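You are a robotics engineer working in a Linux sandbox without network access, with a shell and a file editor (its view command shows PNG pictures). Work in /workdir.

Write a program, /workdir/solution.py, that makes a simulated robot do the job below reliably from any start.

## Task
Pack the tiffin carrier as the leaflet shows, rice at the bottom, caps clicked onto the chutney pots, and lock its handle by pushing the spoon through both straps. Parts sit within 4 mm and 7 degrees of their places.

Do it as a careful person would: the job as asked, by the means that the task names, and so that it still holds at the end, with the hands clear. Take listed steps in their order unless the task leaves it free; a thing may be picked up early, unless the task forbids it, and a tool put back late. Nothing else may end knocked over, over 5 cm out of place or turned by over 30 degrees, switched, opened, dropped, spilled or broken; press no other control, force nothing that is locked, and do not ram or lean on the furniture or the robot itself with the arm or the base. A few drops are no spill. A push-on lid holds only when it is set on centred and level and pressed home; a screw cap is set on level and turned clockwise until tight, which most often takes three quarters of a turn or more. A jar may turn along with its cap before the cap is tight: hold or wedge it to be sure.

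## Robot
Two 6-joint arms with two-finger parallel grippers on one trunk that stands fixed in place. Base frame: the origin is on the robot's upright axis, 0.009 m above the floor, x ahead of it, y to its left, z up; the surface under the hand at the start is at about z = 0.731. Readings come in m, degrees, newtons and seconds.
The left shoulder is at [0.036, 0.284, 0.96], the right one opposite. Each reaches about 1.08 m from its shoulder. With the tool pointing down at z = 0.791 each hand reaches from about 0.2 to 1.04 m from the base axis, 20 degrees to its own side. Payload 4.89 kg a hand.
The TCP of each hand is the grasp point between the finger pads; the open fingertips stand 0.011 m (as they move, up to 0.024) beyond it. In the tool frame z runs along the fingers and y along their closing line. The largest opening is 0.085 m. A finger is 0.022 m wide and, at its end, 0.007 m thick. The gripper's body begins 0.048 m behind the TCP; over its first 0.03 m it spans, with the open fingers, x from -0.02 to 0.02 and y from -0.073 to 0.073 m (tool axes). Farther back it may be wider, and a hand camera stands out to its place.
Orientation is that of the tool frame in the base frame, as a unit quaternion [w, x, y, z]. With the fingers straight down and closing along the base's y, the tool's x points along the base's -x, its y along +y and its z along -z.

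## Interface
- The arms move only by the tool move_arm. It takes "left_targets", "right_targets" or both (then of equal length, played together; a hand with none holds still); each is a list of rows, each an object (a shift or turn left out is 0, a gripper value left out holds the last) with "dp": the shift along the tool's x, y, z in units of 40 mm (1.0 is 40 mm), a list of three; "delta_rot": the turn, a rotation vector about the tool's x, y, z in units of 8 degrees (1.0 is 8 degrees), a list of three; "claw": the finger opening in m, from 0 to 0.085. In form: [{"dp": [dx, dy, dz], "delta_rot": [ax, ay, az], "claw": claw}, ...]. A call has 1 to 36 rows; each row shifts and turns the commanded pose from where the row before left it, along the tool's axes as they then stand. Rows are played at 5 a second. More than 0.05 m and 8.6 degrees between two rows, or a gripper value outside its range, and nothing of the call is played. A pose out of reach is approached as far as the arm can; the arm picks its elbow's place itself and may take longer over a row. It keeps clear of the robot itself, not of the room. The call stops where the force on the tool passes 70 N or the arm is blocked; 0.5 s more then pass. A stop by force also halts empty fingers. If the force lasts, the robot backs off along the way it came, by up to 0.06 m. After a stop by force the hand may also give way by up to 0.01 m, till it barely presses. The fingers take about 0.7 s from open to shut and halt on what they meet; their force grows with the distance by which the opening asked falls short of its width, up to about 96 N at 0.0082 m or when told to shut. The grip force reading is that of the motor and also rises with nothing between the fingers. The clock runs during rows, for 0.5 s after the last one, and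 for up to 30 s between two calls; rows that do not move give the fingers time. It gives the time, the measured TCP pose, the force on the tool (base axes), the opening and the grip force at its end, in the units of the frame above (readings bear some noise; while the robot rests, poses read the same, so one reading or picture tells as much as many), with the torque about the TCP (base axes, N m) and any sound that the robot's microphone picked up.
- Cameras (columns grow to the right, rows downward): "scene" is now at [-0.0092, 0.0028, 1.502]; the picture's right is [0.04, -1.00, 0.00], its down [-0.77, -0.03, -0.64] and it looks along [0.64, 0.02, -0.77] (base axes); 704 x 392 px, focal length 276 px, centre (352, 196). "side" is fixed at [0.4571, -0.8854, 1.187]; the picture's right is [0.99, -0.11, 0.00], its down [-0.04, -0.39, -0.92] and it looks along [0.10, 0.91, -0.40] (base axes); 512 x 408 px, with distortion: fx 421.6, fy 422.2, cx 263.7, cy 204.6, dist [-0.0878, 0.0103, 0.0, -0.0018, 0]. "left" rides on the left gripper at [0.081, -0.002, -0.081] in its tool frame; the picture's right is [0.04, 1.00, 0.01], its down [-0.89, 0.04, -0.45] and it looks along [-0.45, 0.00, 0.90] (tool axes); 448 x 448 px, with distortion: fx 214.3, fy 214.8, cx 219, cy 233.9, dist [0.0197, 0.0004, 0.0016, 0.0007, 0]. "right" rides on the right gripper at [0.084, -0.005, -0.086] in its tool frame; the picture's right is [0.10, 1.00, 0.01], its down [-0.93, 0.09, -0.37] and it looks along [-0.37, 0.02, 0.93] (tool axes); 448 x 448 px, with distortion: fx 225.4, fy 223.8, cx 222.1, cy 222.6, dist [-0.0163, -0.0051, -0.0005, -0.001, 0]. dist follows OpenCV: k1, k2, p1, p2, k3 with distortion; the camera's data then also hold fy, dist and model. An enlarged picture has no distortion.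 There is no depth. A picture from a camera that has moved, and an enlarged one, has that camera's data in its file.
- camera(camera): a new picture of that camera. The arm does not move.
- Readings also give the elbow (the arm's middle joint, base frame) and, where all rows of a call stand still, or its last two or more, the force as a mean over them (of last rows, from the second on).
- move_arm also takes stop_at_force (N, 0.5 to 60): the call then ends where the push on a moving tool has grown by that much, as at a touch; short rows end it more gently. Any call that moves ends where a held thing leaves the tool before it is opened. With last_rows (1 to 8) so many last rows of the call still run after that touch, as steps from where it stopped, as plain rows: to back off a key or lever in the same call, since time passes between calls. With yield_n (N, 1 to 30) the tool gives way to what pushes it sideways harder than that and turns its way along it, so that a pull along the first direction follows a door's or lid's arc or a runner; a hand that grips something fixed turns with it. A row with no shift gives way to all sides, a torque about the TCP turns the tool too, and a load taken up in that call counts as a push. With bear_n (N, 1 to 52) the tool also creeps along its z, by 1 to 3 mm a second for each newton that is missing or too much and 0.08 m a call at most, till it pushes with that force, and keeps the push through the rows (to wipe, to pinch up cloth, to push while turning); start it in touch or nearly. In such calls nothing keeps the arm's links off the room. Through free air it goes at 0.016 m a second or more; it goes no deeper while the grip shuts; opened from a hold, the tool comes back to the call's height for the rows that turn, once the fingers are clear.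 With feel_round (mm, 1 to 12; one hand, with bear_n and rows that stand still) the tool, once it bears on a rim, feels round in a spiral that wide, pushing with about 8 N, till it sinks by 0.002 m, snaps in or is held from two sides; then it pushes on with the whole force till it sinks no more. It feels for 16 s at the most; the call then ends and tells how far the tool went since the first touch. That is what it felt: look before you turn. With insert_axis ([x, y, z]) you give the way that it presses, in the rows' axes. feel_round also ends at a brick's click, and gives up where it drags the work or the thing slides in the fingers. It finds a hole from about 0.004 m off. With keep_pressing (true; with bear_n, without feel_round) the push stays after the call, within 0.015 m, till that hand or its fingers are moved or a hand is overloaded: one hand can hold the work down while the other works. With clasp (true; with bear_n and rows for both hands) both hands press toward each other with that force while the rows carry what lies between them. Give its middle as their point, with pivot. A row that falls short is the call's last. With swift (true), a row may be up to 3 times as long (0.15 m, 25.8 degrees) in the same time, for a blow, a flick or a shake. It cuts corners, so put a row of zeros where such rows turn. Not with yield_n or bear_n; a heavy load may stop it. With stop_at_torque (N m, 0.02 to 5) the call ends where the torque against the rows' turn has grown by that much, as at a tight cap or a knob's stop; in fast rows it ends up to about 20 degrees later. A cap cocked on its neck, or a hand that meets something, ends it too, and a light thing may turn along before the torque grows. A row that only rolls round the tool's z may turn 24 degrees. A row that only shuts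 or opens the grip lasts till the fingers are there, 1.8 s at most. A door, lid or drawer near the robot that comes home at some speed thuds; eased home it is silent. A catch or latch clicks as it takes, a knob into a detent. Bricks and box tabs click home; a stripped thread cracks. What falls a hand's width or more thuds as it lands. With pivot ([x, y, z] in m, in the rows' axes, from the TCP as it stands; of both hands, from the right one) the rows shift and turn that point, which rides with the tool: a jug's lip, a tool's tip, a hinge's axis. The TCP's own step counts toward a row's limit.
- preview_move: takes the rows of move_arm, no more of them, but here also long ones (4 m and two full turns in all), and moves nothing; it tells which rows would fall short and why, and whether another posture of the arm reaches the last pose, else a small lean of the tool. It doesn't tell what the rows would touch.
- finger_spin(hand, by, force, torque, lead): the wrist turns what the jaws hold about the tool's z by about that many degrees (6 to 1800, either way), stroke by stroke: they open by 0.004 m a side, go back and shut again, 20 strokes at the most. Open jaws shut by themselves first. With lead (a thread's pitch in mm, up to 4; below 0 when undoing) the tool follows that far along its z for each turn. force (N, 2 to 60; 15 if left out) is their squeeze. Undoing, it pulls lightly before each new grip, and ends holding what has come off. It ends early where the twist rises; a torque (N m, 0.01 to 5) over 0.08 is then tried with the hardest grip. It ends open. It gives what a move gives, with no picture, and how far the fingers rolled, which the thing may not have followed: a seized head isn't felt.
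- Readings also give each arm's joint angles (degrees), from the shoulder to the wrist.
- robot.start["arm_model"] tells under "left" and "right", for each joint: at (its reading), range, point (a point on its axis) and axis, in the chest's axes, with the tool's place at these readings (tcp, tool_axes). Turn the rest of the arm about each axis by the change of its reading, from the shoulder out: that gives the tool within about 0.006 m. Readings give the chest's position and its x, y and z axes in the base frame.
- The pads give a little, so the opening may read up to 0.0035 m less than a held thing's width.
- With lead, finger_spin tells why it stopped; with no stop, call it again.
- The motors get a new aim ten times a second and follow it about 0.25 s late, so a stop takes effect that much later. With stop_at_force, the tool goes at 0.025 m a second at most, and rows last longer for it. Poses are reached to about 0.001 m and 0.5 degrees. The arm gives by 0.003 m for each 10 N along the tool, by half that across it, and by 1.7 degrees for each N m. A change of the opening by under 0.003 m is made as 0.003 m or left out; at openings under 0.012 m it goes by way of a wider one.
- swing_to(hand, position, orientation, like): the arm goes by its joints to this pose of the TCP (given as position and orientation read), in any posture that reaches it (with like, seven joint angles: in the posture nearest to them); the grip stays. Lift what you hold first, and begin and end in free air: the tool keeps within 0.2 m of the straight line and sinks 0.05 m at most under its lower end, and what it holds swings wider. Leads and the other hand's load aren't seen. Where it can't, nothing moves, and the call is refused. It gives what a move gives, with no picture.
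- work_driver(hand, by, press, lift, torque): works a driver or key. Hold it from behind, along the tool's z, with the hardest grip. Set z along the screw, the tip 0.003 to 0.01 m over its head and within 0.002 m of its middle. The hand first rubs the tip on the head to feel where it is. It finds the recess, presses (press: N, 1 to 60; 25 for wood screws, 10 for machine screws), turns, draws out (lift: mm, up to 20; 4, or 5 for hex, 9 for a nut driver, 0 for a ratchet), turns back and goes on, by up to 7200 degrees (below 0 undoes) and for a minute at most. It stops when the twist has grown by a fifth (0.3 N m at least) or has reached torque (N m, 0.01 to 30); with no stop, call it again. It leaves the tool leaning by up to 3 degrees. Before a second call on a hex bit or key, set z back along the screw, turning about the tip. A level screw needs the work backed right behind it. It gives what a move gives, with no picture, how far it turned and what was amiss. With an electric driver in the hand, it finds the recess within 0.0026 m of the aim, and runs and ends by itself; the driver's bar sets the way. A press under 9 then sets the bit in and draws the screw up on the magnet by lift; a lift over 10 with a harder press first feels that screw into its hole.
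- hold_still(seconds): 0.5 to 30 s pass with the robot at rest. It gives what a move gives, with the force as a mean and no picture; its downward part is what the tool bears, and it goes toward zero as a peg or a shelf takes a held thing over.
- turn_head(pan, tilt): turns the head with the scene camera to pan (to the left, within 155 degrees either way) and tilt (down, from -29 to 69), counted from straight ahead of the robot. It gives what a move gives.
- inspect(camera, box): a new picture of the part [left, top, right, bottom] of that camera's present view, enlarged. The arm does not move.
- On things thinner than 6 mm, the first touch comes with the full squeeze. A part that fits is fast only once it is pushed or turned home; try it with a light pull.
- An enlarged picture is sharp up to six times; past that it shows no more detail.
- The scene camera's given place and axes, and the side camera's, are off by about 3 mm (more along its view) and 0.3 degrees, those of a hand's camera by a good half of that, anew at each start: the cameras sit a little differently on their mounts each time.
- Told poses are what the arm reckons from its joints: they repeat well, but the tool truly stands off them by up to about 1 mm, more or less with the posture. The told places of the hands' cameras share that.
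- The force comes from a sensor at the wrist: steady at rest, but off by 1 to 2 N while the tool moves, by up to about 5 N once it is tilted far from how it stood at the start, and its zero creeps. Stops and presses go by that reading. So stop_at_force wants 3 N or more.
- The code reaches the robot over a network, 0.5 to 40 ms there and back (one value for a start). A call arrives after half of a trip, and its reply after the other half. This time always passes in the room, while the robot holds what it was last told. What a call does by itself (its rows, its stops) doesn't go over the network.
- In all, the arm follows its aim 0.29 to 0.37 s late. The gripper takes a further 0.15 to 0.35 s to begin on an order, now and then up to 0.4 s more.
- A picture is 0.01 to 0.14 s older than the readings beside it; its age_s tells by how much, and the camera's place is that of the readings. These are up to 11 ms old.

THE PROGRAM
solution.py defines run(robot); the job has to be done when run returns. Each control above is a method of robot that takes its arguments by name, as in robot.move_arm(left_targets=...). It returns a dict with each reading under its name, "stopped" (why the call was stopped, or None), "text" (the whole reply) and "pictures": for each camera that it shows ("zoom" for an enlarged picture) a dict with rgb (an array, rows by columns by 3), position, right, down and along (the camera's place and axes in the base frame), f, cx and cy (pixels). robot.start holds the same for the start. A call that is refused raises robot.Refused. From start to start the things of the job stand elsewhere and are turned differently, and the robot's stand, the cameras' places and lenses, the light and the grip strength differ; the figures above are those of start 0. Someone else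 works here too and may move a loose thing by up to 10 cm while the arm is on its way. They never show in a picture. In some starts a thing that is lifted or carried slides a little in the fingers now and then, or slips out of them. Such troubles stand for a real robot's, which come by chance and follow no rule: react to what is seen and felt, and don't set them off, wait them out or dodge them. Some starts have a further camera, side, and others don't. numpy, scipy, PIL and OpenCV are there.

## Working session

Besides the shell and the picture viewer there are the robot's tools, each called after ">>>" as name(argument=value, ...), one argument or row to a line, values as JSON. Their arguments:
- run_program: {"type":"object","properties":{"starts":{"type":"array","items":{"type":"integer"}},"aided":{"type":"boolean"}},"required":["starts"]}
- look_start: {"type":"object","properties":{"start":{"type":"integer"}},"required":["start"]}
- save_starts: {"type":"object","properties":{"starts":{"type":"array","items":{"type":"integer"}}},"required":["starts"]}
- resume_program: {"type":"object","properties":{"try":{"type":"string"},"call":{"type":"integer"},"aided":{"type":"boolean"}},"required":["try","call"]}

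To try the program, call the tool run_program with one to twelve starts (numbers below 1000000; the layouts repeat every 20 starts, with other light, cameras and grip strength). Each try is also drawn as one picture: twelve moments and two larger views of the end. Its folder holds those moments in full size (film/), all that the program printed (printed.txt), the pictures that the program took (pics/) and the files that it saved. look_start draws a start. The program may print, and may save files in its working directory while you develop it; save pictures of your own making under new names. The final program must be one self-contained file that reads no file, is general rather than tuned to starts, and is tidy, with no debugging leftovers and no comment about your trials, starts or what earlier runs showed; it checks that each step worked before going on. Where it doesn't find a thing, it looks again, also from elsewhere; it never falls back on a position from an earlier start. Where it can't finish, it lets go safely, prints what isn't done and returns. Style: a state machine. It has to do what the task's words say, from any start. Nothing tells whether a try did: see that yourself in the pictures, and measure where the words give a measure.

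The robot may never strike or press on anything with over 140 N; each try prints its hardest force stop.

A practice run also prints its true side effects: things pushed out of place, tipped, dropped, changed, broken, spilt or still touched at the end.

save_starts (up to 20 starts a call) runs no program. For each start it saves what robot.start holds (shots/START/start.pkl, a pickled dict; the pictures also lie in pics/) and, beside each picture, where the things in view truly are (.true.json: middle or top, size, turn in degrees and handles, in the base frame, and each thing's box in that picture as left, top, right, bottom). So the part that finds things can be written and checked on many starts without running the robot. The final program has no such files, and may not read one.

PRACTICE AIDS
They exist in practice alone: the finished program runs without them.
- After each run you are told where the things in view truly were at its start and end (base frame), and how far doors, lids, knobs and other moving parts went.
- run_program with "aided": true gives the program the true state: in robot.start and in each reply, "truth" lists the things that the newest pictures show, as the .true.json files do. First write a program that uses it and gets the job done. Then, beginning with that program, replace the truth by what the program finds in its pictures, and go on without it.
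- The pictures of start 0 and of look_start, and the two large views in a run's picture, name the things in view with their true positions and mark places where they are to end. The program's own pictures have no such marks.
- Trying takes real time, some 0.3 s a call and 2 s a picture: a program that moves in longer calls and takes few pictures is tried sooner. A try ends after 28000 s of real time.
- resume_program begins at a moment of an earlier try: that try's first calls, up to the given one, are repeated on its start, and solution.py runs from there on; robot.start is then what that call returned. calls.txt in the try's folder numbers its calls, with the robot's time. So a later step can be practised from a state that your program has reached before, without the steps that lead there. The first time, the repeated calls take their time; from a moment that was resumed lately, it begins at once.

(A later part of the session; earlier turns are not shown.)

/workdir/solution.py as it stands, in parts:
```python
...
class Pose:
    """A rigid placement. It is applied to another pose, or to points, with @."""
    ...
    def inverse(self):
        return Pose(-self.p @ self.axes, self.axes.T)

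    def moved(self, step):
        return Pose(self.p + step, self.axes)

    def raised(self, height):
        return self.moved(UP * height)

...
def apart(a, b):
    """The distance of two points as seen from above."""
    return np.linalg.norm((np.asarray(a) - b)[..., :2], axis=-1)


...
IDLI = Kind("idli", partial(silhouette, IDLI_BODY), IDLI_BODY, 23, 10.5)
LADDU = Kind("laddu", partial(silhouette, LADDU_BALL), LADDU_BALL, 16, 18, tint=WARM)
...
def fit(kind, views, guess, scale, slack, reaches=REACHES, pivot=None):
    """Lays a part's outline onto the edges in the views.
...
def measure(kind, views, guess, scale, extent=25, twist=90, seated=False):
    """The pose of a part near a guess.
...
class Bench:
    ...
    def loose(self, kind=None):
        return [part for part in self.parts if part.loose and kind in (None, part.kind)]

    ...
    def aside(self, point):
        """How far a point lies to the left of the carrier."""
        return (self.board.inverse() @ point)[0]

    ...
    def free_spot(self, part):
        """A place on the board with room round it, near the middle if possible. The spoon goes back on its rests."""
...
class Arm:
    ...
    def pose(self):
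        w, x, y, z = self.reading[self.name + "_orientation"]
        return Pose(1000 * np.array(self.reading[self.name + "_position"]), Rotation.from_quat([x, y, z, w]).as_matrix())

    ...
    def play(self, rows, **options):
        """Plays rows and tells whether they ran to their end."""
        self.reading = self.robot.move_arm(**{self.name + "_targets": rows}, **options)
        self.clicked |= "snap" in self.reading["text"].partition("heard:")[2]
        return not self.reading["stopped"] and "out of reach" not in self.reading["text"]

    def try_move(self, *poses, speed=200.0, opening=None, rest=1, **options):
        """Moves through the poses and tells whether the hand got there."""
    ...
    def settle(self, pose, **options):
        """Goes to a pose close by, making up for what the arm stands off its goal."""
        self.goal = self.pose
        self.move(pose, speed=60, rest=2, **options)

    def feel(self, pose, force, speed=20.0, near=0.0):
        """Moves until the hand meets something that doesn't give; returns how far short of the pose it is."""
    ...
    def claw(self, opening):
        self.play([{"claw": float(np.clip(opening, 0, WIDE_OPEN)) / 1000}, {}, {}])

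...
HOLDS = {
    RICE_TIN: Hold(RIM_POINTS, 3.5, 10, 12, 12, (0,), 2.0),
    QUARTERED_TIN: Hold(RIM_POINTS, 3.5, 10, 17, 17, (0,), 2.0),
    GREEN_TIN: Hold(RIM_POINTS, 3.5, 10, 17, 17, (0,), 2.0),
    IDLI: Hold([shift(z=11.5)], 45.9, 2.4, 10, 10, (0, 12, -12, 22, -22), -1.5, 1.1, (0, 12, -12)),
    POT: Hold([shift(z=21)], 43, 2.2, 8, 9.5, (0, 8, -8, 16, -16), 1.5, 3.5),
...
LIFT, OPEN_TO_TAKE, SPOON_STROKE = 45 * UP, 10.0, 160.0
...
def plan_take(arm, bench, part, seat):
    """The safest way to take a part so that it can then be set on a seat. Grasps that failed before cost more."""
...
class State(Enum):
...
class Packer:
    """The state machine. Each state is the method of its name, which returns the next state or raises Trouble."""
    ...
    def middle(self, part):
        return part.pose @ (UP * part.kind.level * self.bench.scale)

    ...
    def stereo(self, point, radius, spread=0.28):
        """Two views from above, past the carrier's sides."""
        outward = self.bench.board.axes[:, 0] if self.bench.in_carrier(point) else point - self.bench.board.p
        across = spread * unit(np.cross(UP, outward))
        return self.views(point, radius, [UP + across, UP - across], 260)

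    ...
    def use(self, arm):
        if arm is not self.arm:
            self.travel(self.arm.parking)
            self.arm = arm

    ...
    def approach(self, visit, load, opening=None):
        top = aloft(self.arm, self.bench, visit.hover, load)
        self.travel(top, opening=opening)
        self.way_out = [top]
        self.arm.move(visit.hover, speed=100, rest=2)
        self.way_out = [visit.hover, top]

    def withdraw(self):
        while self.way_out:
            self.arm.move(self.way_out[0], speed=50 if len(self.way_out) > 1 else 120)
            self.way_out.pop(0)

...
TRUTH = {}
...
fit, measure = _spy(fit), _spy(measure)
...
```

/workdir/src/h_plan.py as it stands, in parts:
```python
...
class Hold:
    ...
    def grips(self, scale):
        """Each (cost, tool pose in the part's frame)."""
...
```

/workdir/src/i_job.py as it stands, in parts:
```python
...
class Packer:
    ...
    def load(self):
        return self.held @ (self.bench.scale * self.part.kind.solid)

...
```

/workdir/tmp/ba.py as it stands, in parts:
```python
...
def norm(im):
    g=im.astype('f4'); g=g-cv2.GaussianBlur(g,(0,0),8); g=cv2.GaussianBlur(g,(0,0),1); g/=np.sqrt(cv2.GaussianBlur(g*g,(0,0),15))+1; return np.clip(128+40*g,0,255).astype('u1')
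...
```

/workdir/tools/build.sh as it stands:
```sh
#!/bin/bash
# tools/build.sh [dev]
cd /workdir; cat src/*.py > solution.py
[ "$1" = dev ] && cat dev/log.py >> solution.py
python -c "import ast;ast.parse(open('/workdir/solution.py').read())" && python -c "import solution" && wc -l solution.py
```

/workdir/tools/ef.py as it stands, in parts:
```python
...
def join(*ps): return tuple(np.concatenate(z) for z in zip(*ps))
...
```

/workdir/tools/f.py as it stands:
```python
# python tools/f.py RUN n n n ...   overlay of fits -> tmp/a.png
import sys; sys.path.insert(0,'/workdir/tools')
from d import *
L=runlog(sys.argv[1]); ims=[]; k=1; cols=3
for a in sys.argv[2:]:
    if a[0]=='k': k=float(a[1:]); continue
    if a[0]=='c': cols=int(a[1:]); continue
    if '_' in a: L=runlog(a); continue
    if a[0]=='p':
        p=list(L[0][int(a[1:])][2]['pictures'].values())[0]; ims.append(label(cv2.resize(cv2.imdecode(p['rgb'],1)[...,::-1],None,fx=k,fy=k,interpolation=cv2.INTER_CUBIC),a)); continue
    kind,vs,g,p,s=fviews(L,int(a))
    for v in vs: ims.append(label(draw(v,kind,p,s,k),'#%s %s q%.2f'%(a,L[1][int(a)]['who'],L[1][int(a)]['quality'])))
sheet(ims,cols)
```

View /workdir/tmp/a.png

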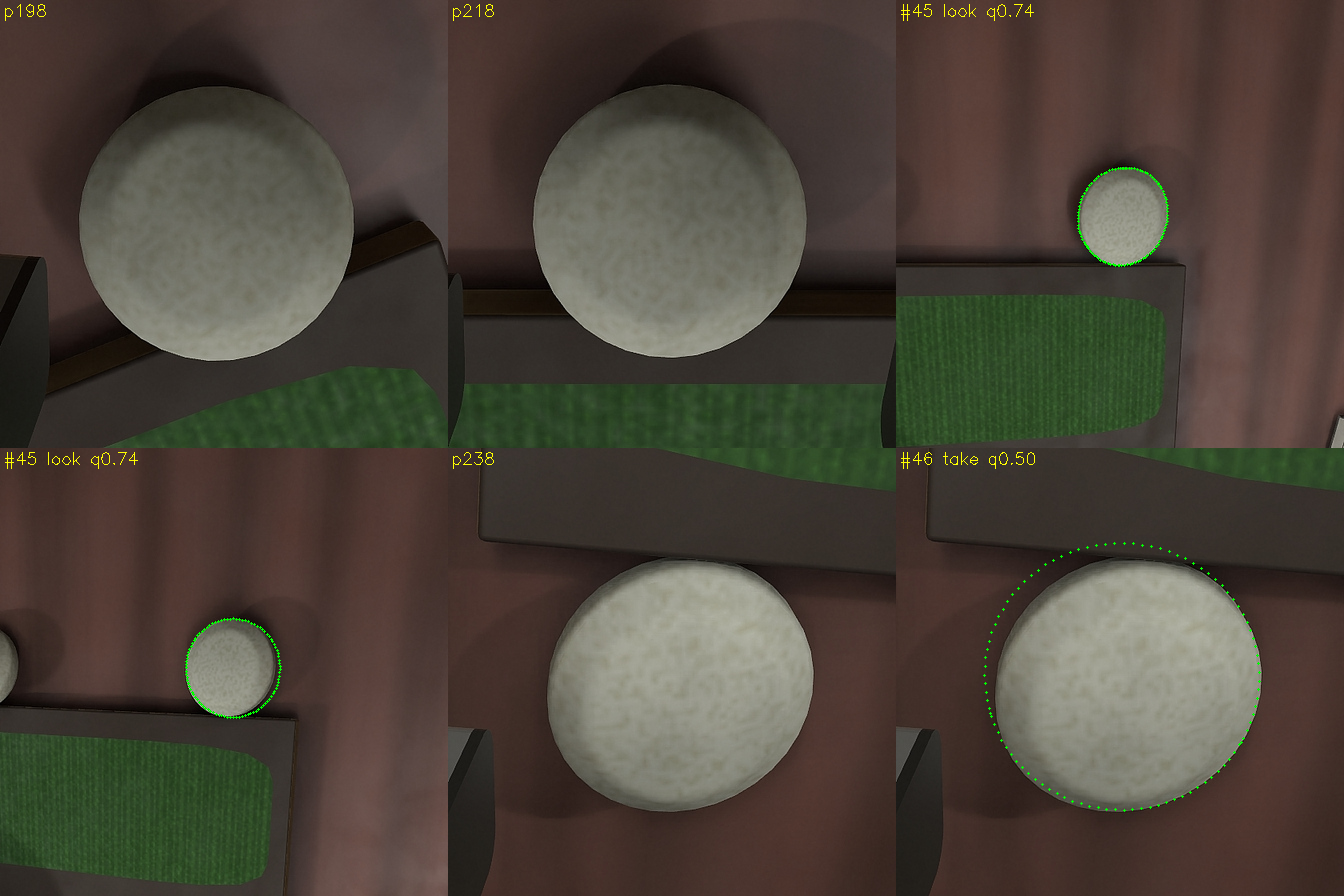

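```bash
cd /workdir && cat > tmp/x2.py <<'E'

OUT=[]
def _choose(self):
    bench=self.bench
    todo=[p for p in bench.loose() if p.kind in (IDLI,LADDU) and not p.tries]
    if not todo:
        pickle.dump(OUT,open('out.pkl','wb')); return None
    part=self.part=todo[0]; part.tries=1; scale=bench.scale
    self.use(self.arms[bool(bench.aside(part.pose.p) < 0)]); arm=self.arm
    views=self.stereo(self.middle(part),110)
    for o in bench.loose():
        if apart(o.pose.p,part.pose.p)<90:
            f=measure(o.kind,views,o.pose,scale)
            if f.quality>.6: o.pose=f.pose
    self.visit=plan_take(arm,bench,part,bench.free_spot(part))
    if not self.visit: return State.CHOOSE
    W=HOLDS[part.kind].width*scale
    grip = part.pose.inverse() @ self.visit.goal
    self.approach(self.visit, None, W+10)
    view = arm.view(self.middle(part), part.kind.radius * scale + 15)
    found = fit(part.kind, [view], part.pose, scale, (1, 1, 1, 0, 0, 0))
    goal = found.pose @ grip
    arm.settle(goal.moved(0.7 * LIFT))
    arm.feel(goal, 4, speed=12, near=3)
    rec=[]; OUT.append((part.kind.name,arm.name,W,part.pose.tilt,rec))
    for sq in ((0.3,0.6,0.9,1.2,1.5,1.8,2.1) if part.kind is IDLI else (-0.9,-0.6,-0.3,0,0.3,0.6,0.9)):
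        for k in range(5):
            arm.claw(W-sq+3.2); arm.claw(W-sq)
            rec.append((sq,arm.opening-(W-sq),arm.squeeze,bool(arm.reading['stopped']),'c'))
        if 0.7<arm.squeeze and sum(r[4]=='l' for r in rec)<1:
            arm.goal=Pose(arm.pose.p,arm.goal.axes); g0=arm.goal
            arm.try_move(g0.raised(6),speed=20,rest=3)
            v=arm.view(self.middle(part),40)
            t=min(TRUTH['now'],key=lambda t:np.linalg.norm(1000*np.array(t['centre'])-self.middle(part)))
            rec.append((sq,1000*t['centre'][2]-500*t['size'][2]-found.pose.p[2],arm.squeeze,bool(arm.reading['stopped']),'l'))
            arm.try_move(g0,speed=20)
    arm.claw(W+10)
    self.withdraw()
    return State.CHOOSE
Packer.choose=_choose
E
tools/build.sh dev && cat tmp/x2.py >> solution.py
```

```text
1698 solution.py
```

>>> run_program(
  starts=[2,5,6,7],
  aided=true,
)

```text
start 2: the program ran to its end; ended at 752 s after 563 calls; force stops 0; side effects: tf laddu0 broken; picture: runs/025_start2/film.png
truly, at the start (base frame, m): lemon rice tin middle [0.495, 0.153, 0.768], turned 82.0 degrees; quartered tiffin tin middle [0.475, -0.233, 0.768], turned 64.0 degrees; green lined tiffin tin middle [0.668, 0.16, 0.768], turned 144.0 degrees; small idli middle [0.442, 0.345, 0.756], turned -31.0 degrees; small idli middle [0.527, 0.361, 0.75], turned -15.0 degrees; small idli middle [0.635, 0.369, 0.745], turned -146.0 degrees; small idli middle [0.727, 0.318, 0.756], turned 69.0 degrees; chutney pot middle [0.439, -0.348, 0.759], turned 17.0 degrees; laddu middle [0.58, 0.091, 0.761], turned 0.0 degrees; chutney pot middle [0.579, -0.336, 0.759], turned -58.0 degrees; laddu middle [0.573, -0.129, 0.761], turned -75.0 degrees; tiffin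 lid middle [0.642, -0.212, 0.754], turned -21.0 degrees; tiffin carrier handle middle [0.517, -0.04, 0.772], turned 105.0 degrees; long locking spoon middle [0.45, -0.019, 0.758], turned -93.0 degrees; blue pot cap middle [0.52, -0.345, 0.751], turned 137.0 degrees; blue pot cap middle [0.774, -0.371, 0.739], turned -42.0 degrees
truly, at the end (base frame, m): lemon rice tin middle [0.495, 0.153, 0.768], turned 82.0 degrees; quartered tiffin tin middle [0.475, -0.233, 0.768], turned 64.0 degrees; green lined tiffin tin middle [0.668, 0.16, 0.768], turned 144.0 degrees; small idli middle [0.441, 0.345, 0.756], turned -30.0 degrees; small idli middle [0.52, 0.371, 0.745], turned -12.0 degrees; small idli middle [0.634, 0.369, 0.745], turned -146.0 degrees; small idli middle [0.727, 0.318, 0.756], turned 69.0 degrees; chutney pot middle [0.439, -0.348, 0.759], turned 17.0 degrees; laddu middle [0.58, 0.091, 0.761], turned 0.0 degrees; chutney pot middle [0.579, -0.336, 0.759], turned -58.0 degrees; laddu middle [0.573, -0.128, 0.761], turned -75.0 degrees; tiffin lid middle [0.642, -0.212, 0.754], turned -21.0 degrees; tiffin carrier handle middle [0.517, -0.041, 0.772], turned 105.0 degrees; long locking spoon middle [0.45, -0.019, 0.758], turned -93.0 degrees; blue pot cap middle [0.52, -0.345, 0.751], turned 137.0 degrees; blue pot cap middle [0.774, -0.371, 0.739], turned -42.0 degrees
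Not done: rice tin, quartered tin, idli 1, idli 2, idli 3, idli 4, green tin, pot 1, pot 2, cap 1, cap 2, laddu 1, laddu 2, lid, handle, spoon
real 555 s, cpu 10 s, calls 564

start 5: the program ran to its end; ended at 790 s after 568 calls; force stops 0; side effects: none; picture: runs/025_start5/film.png
truly, at the start (base frame, m): lemon rice tin middle [0.478, -0.23, 0.771], turned -167.0 degrees; quartered tiffin tin middle [0.69, 0.156, 0.771], turned -160.0 degrees; green lined tiffin tin middle [0.521, 0.187, 0.771], turned 151.0 degrees; small idli middle [0.46, 0.279, 0.758], turned -97.0 degrees; small idli middle [0.581, 0.383, 0.747], turned -89.0 degrees; small idli middle [0.65, 0.372, 0.747], turned 112.0 degrees; small idli middle [0.803, 0.289, 0.75], turned -110.0 degrees; chutney pot middle [0.434, -0.382, 0.761], turned 151.0 degrees; laddu middle [0.582, 0.078, 0.763], turned -25.0 degrees; chutney pot middle [0.593, -0.386, 0.761], turned 23.0 degrees; laddu middle [0.554, -0.15, 0.763], turned -151.0 degrees; tiffin lid middle [0.639, -0.237, 0.756], turned -1.0 degrees; tiffin carrier handle middle [0.509, -0.052, 0.775], turned 80.0 degrees; long locking spoon middle [0.464, -0.021, 0.761], turned -96.0 degrees; blue pot cap middle [0.5, -0.341, 0.753], turned -93.0 degrees; blue pot cap middle [0.766, -0.412, 0.741], turned -167.0 degrees
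truly, at the end (base frame, m): lemon rice tin middle [0.478, -0.23, 0.771], turned -167.0 degrees; quartered tiffin tin middle [0.69, 0.156, 0.771], turned -160.0 degrees; green lined tiffin tin middle [0.521, 0.187, 0.771], turned 151.0 degrees; small idli middle [0.459, 0.279, 0.758], turned -98.0 degrees; small idli middle [0.58, 0.384, 0.747], turned -89.0 degrees; small idli middle [0.649, 0.373, 0.747], turned 111.0 degrees; small idli middle [0.803, 0.288, 0.75], turned -110.0 degrees; chutney pot middle [0.434, -0.382, 0.761], turned 151.0 degrees; laddu middle [0.581, 0.079, 0.763], turned -26.0 degrees; chutney pot middle [0.593, -0.386, 0.761], turned 23.0 degrees; laddu middle [0.554, -0.15, 0.763], turned -151.0 degrees; tiffin lid middle [0.639, -0.237, 0.756], turned -1.0 degrees; tiffin carrier handle middle [0.509, -0.052, 0.775], turned 80.0 degrees; long locking spoon middle [0.464, -0.021, 0.761], turned -96.0 degrees; blue pot cap middle [0.5, -0.341, 0.753], turned -93.0 degrees; blue pot cap middle [0.766, -0.412, 0.741], turned -167.0 degrees
Not done: rice tin, quartered tin, idli 1, idli 2, idli 3, idli 4, green tin, pot 1, pot 2, cap 1, cap 2, laddu 1, laddu 2, lid, handle, spoon
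real 541 s, cpu 10 s, calls 569

start 6: the program ran to its end; ended at 755 s after 563 calls; force stops 0; side effects: none; picture: runs/025_start6/film.png
truly, at the start (base frame, m): lemon rice tin middle [0.552, -0.161, 0.781], turned 86.0 degrees; quartered tiffin tin middle [0.733, 0.249, 0.781], turned -160.0 degrees; green lined tiffin tin middle [0.558, 0.243, 0.781], turned -35.0 degrees; small idli middle [0.63, 0.431, 0.759], turned 143.0 degrees; small idli middle [0.483, 0.35, 0.768], turned -149.0 degrees; small idli middle [0.787, 0.368, 0.768], turned -2.0 degrees; small idli middle [0.771, 0.43, 0.759], turned 106.0 degrees; chutney pot middle [0.516, -0.282, 0.771], turned 149.0 degrees; laddu middle [0.659, 0.115, 0.773], turned -91.0 degrees; chutney pot middle [0.695, -0.337, 0.771], turned 130.0 degrees; laddu middle [0.621, -0.072, 0.773], turned -172.0 degrees; tiffin lid middle [0.711, -0.177, 0.766], turned 114.0 degrees; tiffin carrier handle middle [0.591, 0.045, 0.785], turned 90.0 degrees; long locking spoon middle [0.516, 0.028, 0.77], turned -88.0 degrees; blue pot cap middle [0.589, -0.282, 0.763], turned 75.0 degrees; blue pot cap middle [0.896, -0.221, 0.751], turned 75.0 degrees
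truly, at the end (base frame, m): lemon rice tin middle [0.552, -0.161, 0.781], turned 86.0 degrees; quartered tiffin tin middle [0.733, 0.249, 0.781], turned -160.0 degrees; green lined tiffin tin middle [0.558, 0.243, 0.781], turned -35.0 degrees; small idli middle [0.63, 0.434, 0.756], turned 140.0 degrees; small idli middle [0.483, 0.35, 0.768], turned -149.0 degrees; small idli middle [0.787, 0.368, 0.768], turned -3.0 degrees; small idli middle [0.772, 0.434, 0.756], turned 105.0 degrees; chutney pot middle [0.516, -0.282, 0.771], turned 149.0 degrees; laddu middle [0.66, 0.115, 0.773], turned -91.0 degrees; chutney pot middle [0.695, -0.337, 0.771], turned 130.0 degrees; laddu middle [0.623, -0.072, 0.773], turned -172.0 degrees; tiffin lid middle [0.711, -0.177, 0.766], turned 114.0 degrees; tiffin carrier handle middle [0.591, 0.045, 0.785], turned 90.0 degrees; long locking spoon middle [0.516, 0.028, 0.77], turned -88.0 degrees; blue pot cap middle [0.589, -0.282, 0.763], turned 75.0 degrees; blue pot cap middle [0.896, -0.221, 0.751], turned 75.0 degrees
Not done: rice tin, quartered tin, idli 1, idli 2, idli 3, idli 4, green tin, pot 1, pot 2, cap 1, cap 2, laddu 1, laddu 2, lid, handle, spoon
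real 572 s, cpu 10 s, calls 564

start 7: the program ran to its end; ended at 760 s after 565 calls; force stops 0; side effects: tf laddu0 broken; picture: runs/025_start7/film.png
truly, at the start (base frame, m): lemon rice tin middle [0.668, 0.177, 0.772], turned 48.0 degrees; quartered tiffin tin middle [0.538, -0.248, 0.772], turned -88.0 degrees; green lined tiffin tin middle [0.5, 0.172, 0.772], turned 95.0 degrees; small idli middle [0.742, 0.369, 0.758], turned 52.0 degrees; small idli middle [0.607, 0.345, 0.758], turned -39.0 degrees; small idli middle [0.45, 0.336, 0.758], turned -90.0 degrees; small idli middle [0.496, -0.352, 0.758], turned 84.0 degrees; chutney pot middle [0.579, 0.293, 0.761], turned 8.0 degrees; laddu middle [0.584, 0.076, 0.764], turned -22.0 degrees; chutney pot middle [0.708, -0.352, 0.761], turned 81.0 degrees; laddu middle [0.61, -0.113, 0.764], turned 94.0 degrees; tiffin lid middle [0.721, -0.229, 0.756], turned -24.0 degrees; tiffin carrier handle middle [0.534, -0.027, 0.776], turned 109.0 degrees; long locking spoon middle [0.487, -0.035, 0.761], turned -82.0 degrees; blue pot cap middle [0.556, -0.379, 0.753], turned 20.0 degrees; blue pot cap middle [0.876, -0.273, 0.741], turned 13.0 degrees
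truly, at the end (base frame, m): lemon rice tin middle [0.668, 0.177, 0.772], turned 48.0 degrees; quartered tiffin tin middle [0.538, -0.248, 0.772], turned -88.0 degrees; green lined tiffin tin middle [0.5, 0.172, 0.772], turned 95.0 degrees; small idli middle [0.675, 0.325, 0.758], turned 51.0 degrees; small idli middle [0.607, 0.345, 0.758], turned -38.0 degrees; small idli middle [0.45, 0.336, 0.758], turned -90.0 degrees; small idli middle [0.497, -0.353, 0.758], turned 83.0 degrees; chutney pot middle [0.579, 0.293, 0.761], turned 8.0 degrees; laddu middle [0.584, 0.076, 0.764], turned -22.0 degrees; chutney pot middle [0.708, -0.352, 0.761], turned 81.0 degrees; laddu middle [0.61, -0.114, 0.764], turned 95.0 degrees; tiffin lid middle [0.721, -0.229, 0.756], turned -24.0 degrees; tiffin carrier handle middle [0.534, -0.027, 0.776], turned 109.0 degrees; long locking spoon middle [0.487, -0.035, 0.761], turned -82.0 degrees; blue pot cap middle [0.556, -0.379, 0.753], turned 20.0 degrees; blue pot cap middle [0.876, -0.273, 0.741], turned 13.0 degrees
Not done: rice tin, quartered tin, idli 1, idli 2, idli 3, idli 4, green tin, pot 1, pot 2, cap 1, cap 2, laddu 1, laddu 2, lid, handle, spoon
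real 534 s, cpu 10 s, calls 566
```

```bash
cd /workdir && cat > tmp/g3.py <<'E'
import pickle,glob,sys,itertools
for r in sorted(glob.glob('/workdir/runs/%s_*'%sys.argv[1])):
    print(r[-10:])
    for k,h,W,tilt,rec in pickle.load(open(r+'/out.pkl','rb')):
        s=''
        for sq,g in itertools.groupby(rec,key=lambda x:x[0]):
            g=list(g); c=[x for x in g if x[4]=='c']
            if max(x[2] for x in c)<.35 and not any(x[3] for x in c): s+=' | %.1f:-'%sq; continue
            s+=' | %.1f: '%sq+' '.join('%.1f%s%s'%(x[2],'!' if x[3] else '','(%+.0f)'%x[1] if abs(x[1]-.5)>1.6 else '') for x in c)+''.join(' L%.0f'%x[1] for x in g if x[4]=='l')
        print(' ',k[0],h[0],'t%.0f'%tilt,s)
E
python tmp/g3.py 025
```

```text
025_start2
  l r t0  | -0.9:- | -0.6: 0.4 0.9 0.6 0.3 0.5 | -0.3:- | 0.0: 1.0 1.1 0.4 0.5 0.4 | 0.3: 2.1 1.8 1.4 0.8 0.7 | 0.6: 1.7 1.4 1.7 1.8 2.5 L5 | 0.9: 2.6 9.5 3.1 2.6 1.7
  l l t0  | -0.9: 0.4 0.1 0.0 0.0 0.0 | -0.6: 0.1 0.0 0.5 0.1 0.2 | -0.3: 1.3 1.1 0.7 0.1 0.8 L6 | 0.0: 0.4 2.1 1.4 1.2 0.8 | 0.3: 1.2 0.9 1.9 1.9 1.2 | 0.6: 1.2 2.8 1.7 1.7 0.0! | 0.9:-
  i l t0  | 0.3: 0.3 0.1 0.6 0.0 0.7 | 0.6: 0.1 0.2 0.1 0.5 0.0 | 0.9:- | 1.2: 1.2 0.8 0.2 0.7 0.6 | 1.5: 0.2 0.7 0.3 0.1 1.6 L4 | 1.8: 1.5 1.0 1.5 0.7 1.4 | 2.1: 2.6 1.0 1.1 0.7 2.2
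  i l t0  | 0.3:- | 0.6:- | 0.9: 1.1 0.9 1.0 0.8 0.1 | 1.2: 0.3 0.3 0.1 1.7 1.6 L4 | 1.5: 1.0 1.1 1.1 0.1 1.9 | 1.8: 1.7 1.7 6.1 2.5 2.0 | 2.1: 7.8 3.2 2.3 1.9 7.0
  i l t0  | 0.3:- | 0.6: 0.1 0.4 0.1 0.1 0.0 | 0.9: 0.2 0.8 0.4 0.2 0.2 | 1.2: 0.5 0.3 0.8 0.2 0.4 | 1.5: 0.5 0.3 0.2 0.3 0.5 | 1.8: 1.1 1.6 0.8 0.7 0.6 | 2.1: 2.4 1.9 1.6 1.2 0.7
  i l t26  | 0.3:- | 0.6:- | 0.9: 0.5 1.3 0.8 0.2 1.1 L4 | 1.2: 0.5 0.9 0.8 2.4 1.5 | 1.5: 1.1 0.6 0.3 1.9 1.5 | 1.8: 0.2 1.2 1.0 1.0 2.4 | 2.1: 1.4 1.6 0.5 0.1 0.2
025_start5
  l l t0  | -0.9:- | -0.6:- | -0.3: 0.4 0.1 0.1 0.0 0.1 | 0.0: 1.8 0.2 0.3 0.2 1.4 L4 | 0.3: 0.9 2.2 0.9 1.8 0.8 | 0.6: 2.1 2.4 2.6 1.1 2.3 | 0.9: 1.7 2.2 2.4 2.7 2.9
  l r t0  | -0.9:- | -0.6:- | -0.3: 1.0 0.3 0.7 0.0 0.0 | 0.0: 1.2 0.2 0.0 1.6 0.5 | 0.3: 1.8 0.8 1.5 0.5 1.5 L6 | 0.6: 2.7 2.1 1.8!(+5) 1.8 1.8 | 0.9: 2.5 2.4 2.5 2.8 2.7
  i l t0  | 0.3:- | 0.6: 0.2 0.3 0.7 0.1 0.1 | 0.9:- | 1.2: 1.4 0.8 0.1 1.2 0.5 | 1.5: 1.8 0.6 1.3 0.9 2.1 L3 | 1.8: 1.4! 0.0!(+3) 1.4 2.1! 2.1! | 2.1: 1.6 1.6! 2.7 2.0! 2.1
  i l t0  | 0.3: 0.5 0.1 0.2 0.0 0.1 | 0.6:- | 0.9: 0.8 0.2 0.1 0.1 0.1 | 1.2: 1.3 0.7 1.3 0.6 0.7 | 1.5: 1.5 2.1 0.5 1.4 0.8 L4 | 1.8: 2.3 2.1 0.0!(+3) 2.4 0.0! | 2.1: 3.5 2.8 2.4 2.6 2.5
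  i l t0  | 0.3:- | 0.6:- | 0.9: 1.5 0.6 0.8 0.0 0.0 | 1.2: 1.2 0.6 0.6 1.2 0.7 | 1.5: 1.3 0.9 1.3 0.3 1.2 L3 | 1.8: 2.1 0.0! 2.6 2.8 1.0! | 2.1: 1.9 2.3 2.6 2.4 2.2
  i l t16  | 0.3:- | 0.6:- | 0.9:- | 1.2:- | 1.5: 1.3 1.1 0.6 1.3 0.2 | 1.8: 1.8 0.7 1.8 1.2 1.7 L4 | 2.1: 1.5 0.1! 2.0 0.0!(+2) 2.6
025_start6
  l r t0  | -0.9:- | -0.6:- | -0.3: 1.3 1.2 0.5 0.6 0.3 | 0.0: 1.6 1.3 0.9 0.5 2.0 L6 | 0.3: 1.5 1.0 2.1 1.1 0.8 | 0.6: 2.1 6.4 1.6 2.4 2.1 | 0.9: 3.3 7.8 4.1 6.8 3.4
  l l t0  | -0.9:- | -0.6: 0.8 0.4 0.7 0.7 0.3 | -0.3: 0.8 0.1 0.0 0.0 0.1 | 0.0: 1.2 0.9 0.2 0.0 1.8 L6 | 0.3: 1.4 1.2 1.6 1.6 0.4 | 0.6: 2.5 1.2 2.4 7.5 2.0 | 0.9: 3.1 3.9 7.3 3.8 7.6
  i l t0  | 0.3:- | 0.6:- | 0.9: 0.6 0.1 0.6 0.2 0.0 | 1.2:- | 1.5: 0.6 0.7 0.7 0.7 0.6 | 1.8: 1.9 1.2 0.8 1.2 0.2 | 2.1: 1.7 1.6 0.8 2.2 0.6
  i l t0  | 0.3: 0.3 0.0 0.6 0.0 0.2 | 0.6:- | 0.9:- | 1.2: 1.5 1.7 0.7 0.3 0.4 | 1.5: 1.8 0.8 0.9 0.2 0.0 | 1.8: 1.7 1.1 1.1 1.9 1.2 L5 | 2.1: 5.2 1.6 1.8 1.5 1.1
  i l t14  | 0.3: 0.1 0.0 0.4 0.1 0.1 | 0.6:- | 0.9:- | 1.2: 0.8 0.6 0.8 0.1 0.1 | 1.5: 2.0 1.2 0.9 0.6 1.0 L6 | 1.8: 1.6 2.3 1.6 1.4 2.3 | 2.1: 5.5 2.2 0.0! 0.1 0.1
  i l t0  | 0.3:- | 0.6: 0.3 0.4 0.8 0.3 0.3 | 0.9:- | 1.2: 1.2 0.8 0.9 0.5 0.5 | 1.5: 1.7 1.1 0.6 0.6 1.7 L4 | 1.8: 0.8 4.6 1.3 0.6 1.8 | 2.1: 5.3 1.8 5.1 2.0 4.7
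025_start7
  l r t0  | -0.9: 0.1 0.1 0.1 0.6 0.1 | -0.6: 0.2 0.3 0.1 0.4 0.6 | -0.3: 0.4 0.1 0.3 0.2 0.3 | 0.0: 0.0 0.3 0.3 0.0 0.5 | 0.3: 1.9 1.9 1.2 0.8 0.4 | 0.6: 2.5 2.6 1.7 1.4 0.8 L7 | 0.9: 3.1 2.2 2.2 1.2 1.2
  l l t0  | -0.9:- | -0.6: 0.1 0.1 0.1 0.1 0.8 L-1 | -0.3:- | 0.0: 0.5 1.3 1.2 0.6 0.6 | 0.3: 1.6 1.4 1.3 1.2 0.8 | 0.6: 0.8 2.3 1.7 1.2 1.6 | 0.9: 3.3 0.0! 0.5 0.5 0.2
  i l t0  | 0.3:- | 0.6:- | 0.9:- | 1.2: 0.0 0.1 0.1 0.0 0.4 | 1.5:- | 1.8: 2.1 1.7 1.2 0.9 0.5 | 2.1: 3.6 1.9 1.3 1.6 1.2 L3
  i l t0  | 0.3:- | 0.6: 0.2 1.0 0.3 0.2 0.0 | 0.9: 0.0 0.0 0.3 0.5 0.5 | 1.2: 0.1 1.0 0.2 0.1 0.0 | 1.5:- | 1.8:- | 2.1:-
  i r t0  | 0.3:- | 0.6: 0.3 0.0 0.2 0.5 0.1 | 0.9: 0.3 0.5 0.2 0.1 0.1 | 1.2: 0.0 0.1 1.9 1.4 0.7 | 1.5: 1.3 0.7 1.0 0.7 0.6 | 1.8: 2.6 1.8 1.1 0.9 2.8 L5 | 2.1: 2.2 1.5 3.8 3.1 2.2
  i l t0  | 0.3: 0.0 0.1 0.3 0.4 0.0 | 0.6: 0.1 0.1 0.0 0.1 0.5 | 0.9:- | 1.2: 1.1 0.4 0.9 0.2 0.2 | 1.5: 0.4 0.5 0.1 0.4 0.6 | 1.8: 2.3 1.4 0.6 1.1 1.1 L3 | 2.1: 1.9 2.0 1.5 1.3 1.2
```

```bash
cd /workdir
python - <<'E'
s=open('/workdir/tmp/x2.py').read()
i=s.index("    for sq in"); j=s.index("    arm.claw(W+10)\n    self.withdraw")
s=s[:i]+'''    n=sum(o[0]==part.kind.name for o in OUT)-1
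    sq=((1.6,1.4,1.2,1.0) if part.kind is IDLI else (0.3,0.0))[n]
    arm.claw(W-sq+3.2); arm.claw(W-sq)
    gs=[arm.squeeze]; st=[bool(arm.reading['stopped'])]
    for k in range(2):
        arm.play([{}]); gs.append(arm.squeeze)
    def where():
        v=arm.view(arm.pose@(0,0,15),50)
        t=min(TRUTH['now'],key=lambda t:np.linalg.norm(1000*np.array(t['centre'])-arm.pose.p),default=None)
        gs.append(arm.squeeze)
        return arm.pose.inverse()@(1000*np.array(t['centre'])) if t else np.full(3,99.)
    p0=where(); ds=[]
    g0=arm.goal
    def go(*a,**k): st.append(not arm.try_move(*a,**k))
    go(g0.raised(12),speed=25); ds.append(where()-p0)
    if not any(st):
        go(g0.raised(60),g0.raised(20),g0.raised(60),g0.raised(20),speed=120); go(g0.raised(12),speed=40); ds.append(where()-p0)
    if not any(st):
        self.robot.hold_still(seconds=25); ds.append(where()-p0)
    rec+= [sq,gs,st,ds]
    if abs(ds[-1][2])<8: arm.try_move(g0.raised(ds[-1][2]),speed=20)
'''+s[j:]
open('/workdir/tmp/x3.py','w').write(s)
E
tools/build.sh dev && cat tmp/x3.py >> solution.py
cat > tmp/g4.py <<'E'
import pickle,glob,sys
for r in sorted(glob.glob('/workdir/runs/%s_*'%sys.argv[1])):
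    print(r[-10:])
    for k,h,W,tilt,(sq,gs,st,ds) in pickle.load(open(r+'/out.pkl','rb')):
        print(' ',k[0],h[0],'t%.0f'%tilt,sq,'g',*gs,''.join('!' if s else '.' for s in st),'dz',*['%.1f'%d[2] for d in ds])
E
```

```text
1698 solution.py
```

>>> run_program(
  starts=[3,5,7,8],
  aided=true,
)

```text
start 3: the program ran to its end; ended at 456 s after 208 calls; force stops 0; side effects: none; picture: runs/026_start3/film.png
truly, at the start (base frame, m): lemon rice tin middle [0.48, 0.201, 0.774], turned -151.0 degrees; quartered tiffin tin middle [0.641, 0.242, 0.774], turned -109.0 degrees; green lined tiffin tin middle [0.511, -0.198, 0.774], turned 35.0 degrees; small idli middle [0.659, -0.3, 0.761], turned 7.0 degrees; small idli middle [0.467, 0.422, 0.749], turned 99.0 degrees; small idli middle [0.584, 0.422, 0.754], turned 77.0 degrees; small idli middle [0.727, 0.39, 0.749], turned 34.0 degrees; chutney pot middle [0.461, -0.324, 0.764], turned 85.0 degrees; laddu middle [0.56, 0.111, 0.766], turned 169.0 degrees; chutney pot middle [0.406, 0.358, 0.764], turned 147.0 degrees; laddu middle [0.397, 0.034, 0.755], turned -111.0 degrees; tiffin lid middle [0.673, -0.174, 0.759], turned 82.0 degrees; tiffin carrier handle middle [0.508, 0.005, 0.778], turned -89.0 degrees; long locking spoon middle [0.462, 0.012, 0.763], turned -87.0 degrees; blue pot cap middle [0.574, -0.293, 0.756], turned 33.0 degrees; blue pot cap middle [0.797, -0.379, 0.744], turned -91.0 degrees
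truly, at the end (base frame, m): lemon rice tin middle [0.48, 0.201, 0.774], turned -151.0 degrees; quartered tiffin tin middle [0.641, 0.242, 0.774], turned -109.0 degrees; green lined tiffin tin middle [0.511, -0.198, 0.774], turned 35.0 degrees; small idli middle [0.659, -0.3, 0.761], turned 7.0 degrees; small idli middle [0.467, 0.422, 0.749], turned 99.0 degrees; small idli middle [0.584, 0.431, 0.749], turned 77.0 degrees; small idli middle [0.728, 0.389, 0.749], turned 34.0 degrees; chutney pot middle [0.461, -0.324, 0.764], turned 85.0 degrees; laddu middle [0.56, 0.111, 0.766], turned 169.0 degrees; chutney pot middle [0.406, 0.358, 0.764], turned 147.0 degrees; laddu middle [0.397, 0.032, 0.755], turned -111.0 degrees; tiffin lid middle [0.673, -0.174, 0.759], turned 82.0 degrees; tiffin carrier handle middle [0.508, 0.005, 0.778], turned -89.0 degrees; long locking spoon middle [0.462, 0.012, 0.763], turned -87.0 degrees; blue pot cap middle [0.574, -0.293, 0.756], turned 33.0 degrees; blue pot cap middle [0.797, -0.379, 0.744], turned -91.0 degrees
Not done: rice tin, quartered tin, idli 1, idli 2, idli 3, idli 4, green tin, pot 1, pot 2, cap 1, cap 2, laddu 1, laddu 2, lid, handle, spoon
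real 294 s, cpu 11 s, calls 209

start 5: the program ran to its end; ended at 442 s after 207 calls; force stops 0; side effects: none; picture: runs/026_start5/film.png
truly, at the start (base frame, m): lemon rice tin middle [0.478, -0.23, 0.771], turned -167.0 degrees; quartered tiffin tin middle [0.69, 0.156, 0.771], turned -160.0 degrees; green lined tiffin tin middle [0.521, 0.187, 0.771], turned 151.0 degrees; small idli middle [0.46, 0.279, 0.758], turned -97.0 degrees; small idli middle [0.581, 0.383, 0.747], turned -89.0 degrees; small idli middle [0.65, 0.372, 0.747], turned 112.0 degrees; small idli middle [0.803, 0.289, 0.75], turned -110.0 degrees; chutney pot middle [0.434, -0.382, 0.761], turned 151.0 degrees; laddu middle [0.582, 0.078, 0.763], turned -25.0 degrees; chutney pot middle [0.593, -0.386, 0.761], turned 23.0 degrees; laddu middle [0.554, -0.15, 0.763], turned -151.0 degrees; tiffin lid middle [0.639, -0.237, 0.756], turned -1.0 degrees; tiffin carrier handle middle [0.509, -0.052, 0.775], turned 80.0 degrees; long locking spoon middle [0.464, -0.021, 0.761], turned -96.0 degrees; blue pot cap middle [0.5, -0.341, 0.753], turned -93.0 degrees; blue pot cap middle [0.766, -0.412, 0.741], turned -167.0 degrees
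truly, at the end (base frame, m): lemon rice tin middle [0.478, -0.23, 0.771], turned -167.0 degrees; quartered tiffin tin middle [0.69, 0.156, 0.771], turned -160.0 degrees; green lined tiffin tin middle [0.521, 0.187, 0.771], turned 151.0 degrees; small idli middle [0.459, 0.279, 0.758], turned -97.0 degrees; small idli middle [0.581, 0.383, 0.747], turned -89.0 degrees; small idli middle [0.649, 0.372, 0.747], turned 112.0 degrees; small idli middle [0.803, 0.288, 0.75], turned -111.0 degrees; chutney pot middle [0.434, -0.382, 0.761], turned 151.0 degrees; laddu middle [0.581, 0.079, 0.763], turned -26.0 degrees; chutney pot middle [0.593, -0.386, 0.761], turned 23.0 degrees; laddu middle [0.553, -0.151, 0.763], turned -151.0 degrees; tiffin lid middle [0.639, -0.237, 0.756], turned -1.0 degrees; tiffin carrier handle middle [0.509, -0.052, 0.775], turned 80.0 degrees; long locking spoon middle [0.464, -0.021, 0.761], turned -96.0 degrees; blue pot cap middle [0.5, -0.341, 0.753], turned -93.0 degrees; blue pot cap middle [0.766, -0.412, 0.741], turned -167.0 degrees
Not done: rice tin, quartered tin, idli 1, idli 2, idli 3, idli 4, green tin, pot 1, pot 2, cap 1, cap 2, laddu 1, laddu 2, lid, handle, spoon
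real 281 s, cpu 11 s, calls 208

start 7: the program ran to its end; ended at 448 s after 208 calls; force stops 0; side effects: none; picture: runs/026_start7/film.png
truly, at the start (base frame, m): lemon rice tin middle [0.668, 0.177, 0.772], turned 48.0 degrees; quartered tiffin tin middle [0.538, -0.248, 0.772], turned -88.0 degrees; green lined tiffin tin middle [0.5, 0.172, 0.772], turned 95.0 degrees; small idli middle [0.742, 0.369, 0.758], turned 52.0 degrees; small idli middle [0.607, 0.345, 0.758], turned -39.0 degrees; small idli middle [0.45, 0.336, 0.758], turned -90.0 degrees; small idli middle [0.496, -0.352, 0.758], turned 84.0 degrees; chutney pot middle [0.579, 0.293, 0.761], turned 8.0 degrees; laddu middle [0.584, 0.076, 0.764], turned -22.0 degrees; chutney pot middle [0.708, -0.352, 0.761], turned 81.0 degrees; laddu middle [0.61, -0.113, 0.764], turned 94.0 degrees; tiffin lid middle [0.721, -0.229, 0.756], turned -24.0 degrees; tiffin carrier handle middle [0.534, -0.027, 0.776], turned 109.0 degrees; long locking spoon middle [0.487, -0.035, 0.761], turned -82.0 degrees; blue pot cap middle [0.556, -0.379, 0.753], turned 20.0 degrees; blue pot cap middle [0.876, -0.273, 0.741], turned 13.0 degrees
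truly, at the end (base frame, m): lemon rice tin middle [0.659, 0.232, 0.772], turned 47.0 degrees; quartered tiffin tin middle [0.538, -0.248, 0.772], turned -88.0 degrees; green lined tiffin tin middle [0.5, 0.172, 0.772], turned 95.0 degrees; small idli middle [0.741, 0.369, 0.758], turned 52.0 degrees; small idli middle [0.607, 0.345, 0.758], turned -38.0 degrees; small idli middle [0.451, 0.336, 0.758], turned -90.0 degrees; small idli middle [0.496, -0.352, 0.758], turned 84.0 degrees; chutney pot middle [0.579, 0.293, 0.761], turned 8.0 degrees; laddu middle [0.584, 0.076, 0.764], turned -22.0 degrees; chutney pot middle [0.708, -0.352, 0.761], turned 81.0 degrees; laddu middle [0.61, -0.114, 0.764], turned 94.0 degrees; tiffin lid middle [0.721, -0.229, 0.756], turned -24.0 degrees; tiffin carrier handle middle [0.534, -0.027, 0.776], turned 109.0 degrees; long locking spoon middle [0.487, -0.035, 0.761], turned -82.0 degrees; blue pot cap middle [0.556, -0.379, 0.753], turned 20.0 degrees; blue pot cap middle [0.876, -0.273, 0.741], turned 13.0 degrees
Not done: rice tin, quartered tin, idli 1, idli 2, idli 3, idli 4, green tin, pot 1, pot 2, cap 1, cap 2, laddu 1, laddu 2, lid, handle, spoon
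real 292 s, cpu 11 s, calls 209

start 8: the program ran to its end; ended at 441 s after 208 calls; force stops 0; side effects: none; picture: runs/026_start8/film.png
truly, at the start (base frame, m): lemon rice tin middle [0.457, -0.111, 0.78], turned 111.0 degrees; quartered tiffin tin middle [0.419, 0.287, 0.78], turned -82.0 degrees; green lined tiffin tin middle [0.621, 0.332, 0.78], turned 129.0 degrees; small idli middle [0.437, 0.509, 0.756], turned -81.0 degrees; small idli middle [0.5, 0.474, 0.767], turned -115.0 degrees; small idli middle [0.616, 0.509, 0.76], turned -34.0 degrees; small idli middle [0.436, -0.269, 0.767], turned -30.0 degrees; chutney pot middle [0.422, 0.41, 0.77], turned 77.0 degrees; laddu middle [0.554, 0.204, 0.772], turned -47.0 degrees; chutney pot middle [0.625, -0.204, 0.77], turned -133.0 degrees; laddu middle [0.552, 0.009, 0.772], turned -86.0 degrees; tiffin lid middle [0.621, -0.068, 0.765], turned -53.0 degrees; tiffin carrier handle middle [0.471, 0.087, 0.784], turned -83.0 degrees; long locking spoon middle [0.418, 0.096, 0.77], turned -86.0 degrees; blue pot cap middle [0.505, -0.22, 0.762], turned -160.0 degrees; blue pot cap middle [0.69, -0.317, 0.751], turned -21.0 degrees
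truly, at the end (base frame, m): lemon rice tin middle [0.457, -0.111, 0.78], turned 111.0 degrees; quartered tiffin tin middle [0.419, 0.287, 0.78], turned -82.0 degrees; green lined tiffin tin middle [0.621, 0.332, 0.78], turned 129.0 degrees; small idli middle [0.437, 0.509, 0.756], turned -81.0 degrees; small idli middle [0.501, 0.474, 0.767], turned -116.0 degrees; small idli middle [0.617, 0.51, 0.759], turned -35.0 degrees; small idli middle [0.437, -0.269, 0.767], turned -30.0 degrees; chutney pot middle [0.422, 0.41, 0.77], turned 77.0 degrees; laddu middle [0.554, 0.204, 0.772], turned -47.0 degrees; chutney pot middle [0.625, -0.204, 0.77], turned -133.0 degrees; laddu middle [0.552, 0.009, 0.772], turned -86.0 degrees; tiffin lid middle [0.624, -0.098, 0.765], turned -52.0 degrees; tiffin carrier handle middle [0.471, 0.087, 0.784], turned -83.0 degrees; long locking spoon middle [0.418, 0.096, 0.77], turned -86.0 degrees; blue pot cap middle [0.505, -0.22, 0.762], turned -160.0 degrees; blue pot cap middle [0.69, -0.317, 0.751], turned -21.0 degrees
Not done: rice tin, quartered tin, idli 1, idli 2, idli 3, idli 4, green tin, pot 1, pot 2, cap 1, cap 2, laddu 1, laddu 2, lid, handle, spoon
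real 285 s, cpu 11 s, calls 209
```

```bash
cd /workdir && python tmp/g4.py 026
```

```text
026_start3
  l l t0 0.3 g 0.9 0.6 0.7 0.7 1.0 0.3 0.3 .... dz -0.1 0.3 0.3
  l l t0 0.0 g 0.6 0.7 0.6 0.6 0.5 1.0 1.0 .... dz 0.7 0.0 0.0
  i r t0 1.6 g 1.4 1.3 1.7 1.7 1.7 0.9 0.9 .... dz 0.4 0.1 0.1
  i l t0 1.4 g 0.6 0.5 0.5 0.5 0.5 0.3 0.3 .... dz -0.6 -0.7 -0.7
  i l t0 1.2 g 1.2 0.6 0.8 0.8 1.6 1.0 1.0 .... dz -0.5 -0.6 -0.6
  i l t22 1.0 g 1.0 0.5 0.9 0.9 0.0 0.4 0.4 .... dz -0.5 -0.3 -0.3
026_start5
  l l t0 0.3 g 1.0 0.5 0.4 0.4 0.8 1.1 1.1 .... dz -0.3 -0.0 -0.0
  l r t0 0.0 g 0.8 1.0 1.1 1.1 0.6 1.3 1.3 .... dz -0.9 -0.2 -0.2
  i l t0 1.6 g 0.8 0.8 1.1 1.1 0.8 0.8 0.8 .... dz 0.2 -0.4 -0.4
  i l t0 1.4 g 1.0 1.0 1.0 1.0 0.9 0.8 0.8 .... dz 0.1 0.4 0.4
  i l t0 1.2 g 0.9 0.4 0.9 0.9 0.4 0.2 0.2 .... dz 1.0 1.0 0.0
  i l t16 1.0 g 0.1 0.1 0.0 0.0 0.1 0.0 0.0 .... dz 11.2 11.0 11.0
026_start7
  l r t0 0.3 g 1.4 1.7 0.8 0.8 1.1 1.8 1.8 .... dz 0.6 0.1 0.1
  l l t0 0.0 g 0.5 0.5 0.7 0.7 1.0 1.3 1.3 .... dz 0.5 -0.1 -0.1
  i l t0 1.6 g 1.1 1.2 0.8 0.8 0.9 0.5 0.5 .... dz -0.7 -1.0 -1.0
  i l t0 1.4 g 1.8 1.9 1.7 1.7 2.0 1.9 1.9 .... dz -0.8 -0.9 -0.9
  i r t0 1.2 g 0.1 0.1 0.5 0.5 0.0 0.2 0.2 .... dz 10.7 10.7 10.7
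  i l t0 1.0 g 0.4 0.2 0.6 0.6 0.3 0.7 0.7 .... dz 0.4 0.5 0.5
026_start8
  l r t0 0.3 g 1.3 1.0 1.3 1.3 1.5 1.0 1.0 .... dz 0.1 -0.1 -0.1
  l l t0 0.0 g 0.6 0.3 0.5 0.5 0.1 0.7 0.7 .... dz 1.0 0.2 0.2
  i l t0 1.6 g 0.6 0.7 1.3 1.3 1.4 1.3 1.3 .... dz -0.3 -0.1 -0.1
  i r t0 1.4 g 0.2 0.4 0.7 0.7 0.5 0.3 0.3 .... dz -0.3 -0.3 -0.3
  i l t0 1.2 g 0.8 0.4 0.4 0.4 0.3 0.3 0.3 .... dz -0.2 -0.2 -0.2
  i l t18 1.0 g 1.0 0.8 1.4 1.4 1.6 2.1 2.1 .... dz -0.5 -0.4 -0.4
```

```bash
cd /workdir
python tools/f.py 024_start5 149 145 146 c3
```

```text
(no output)
```

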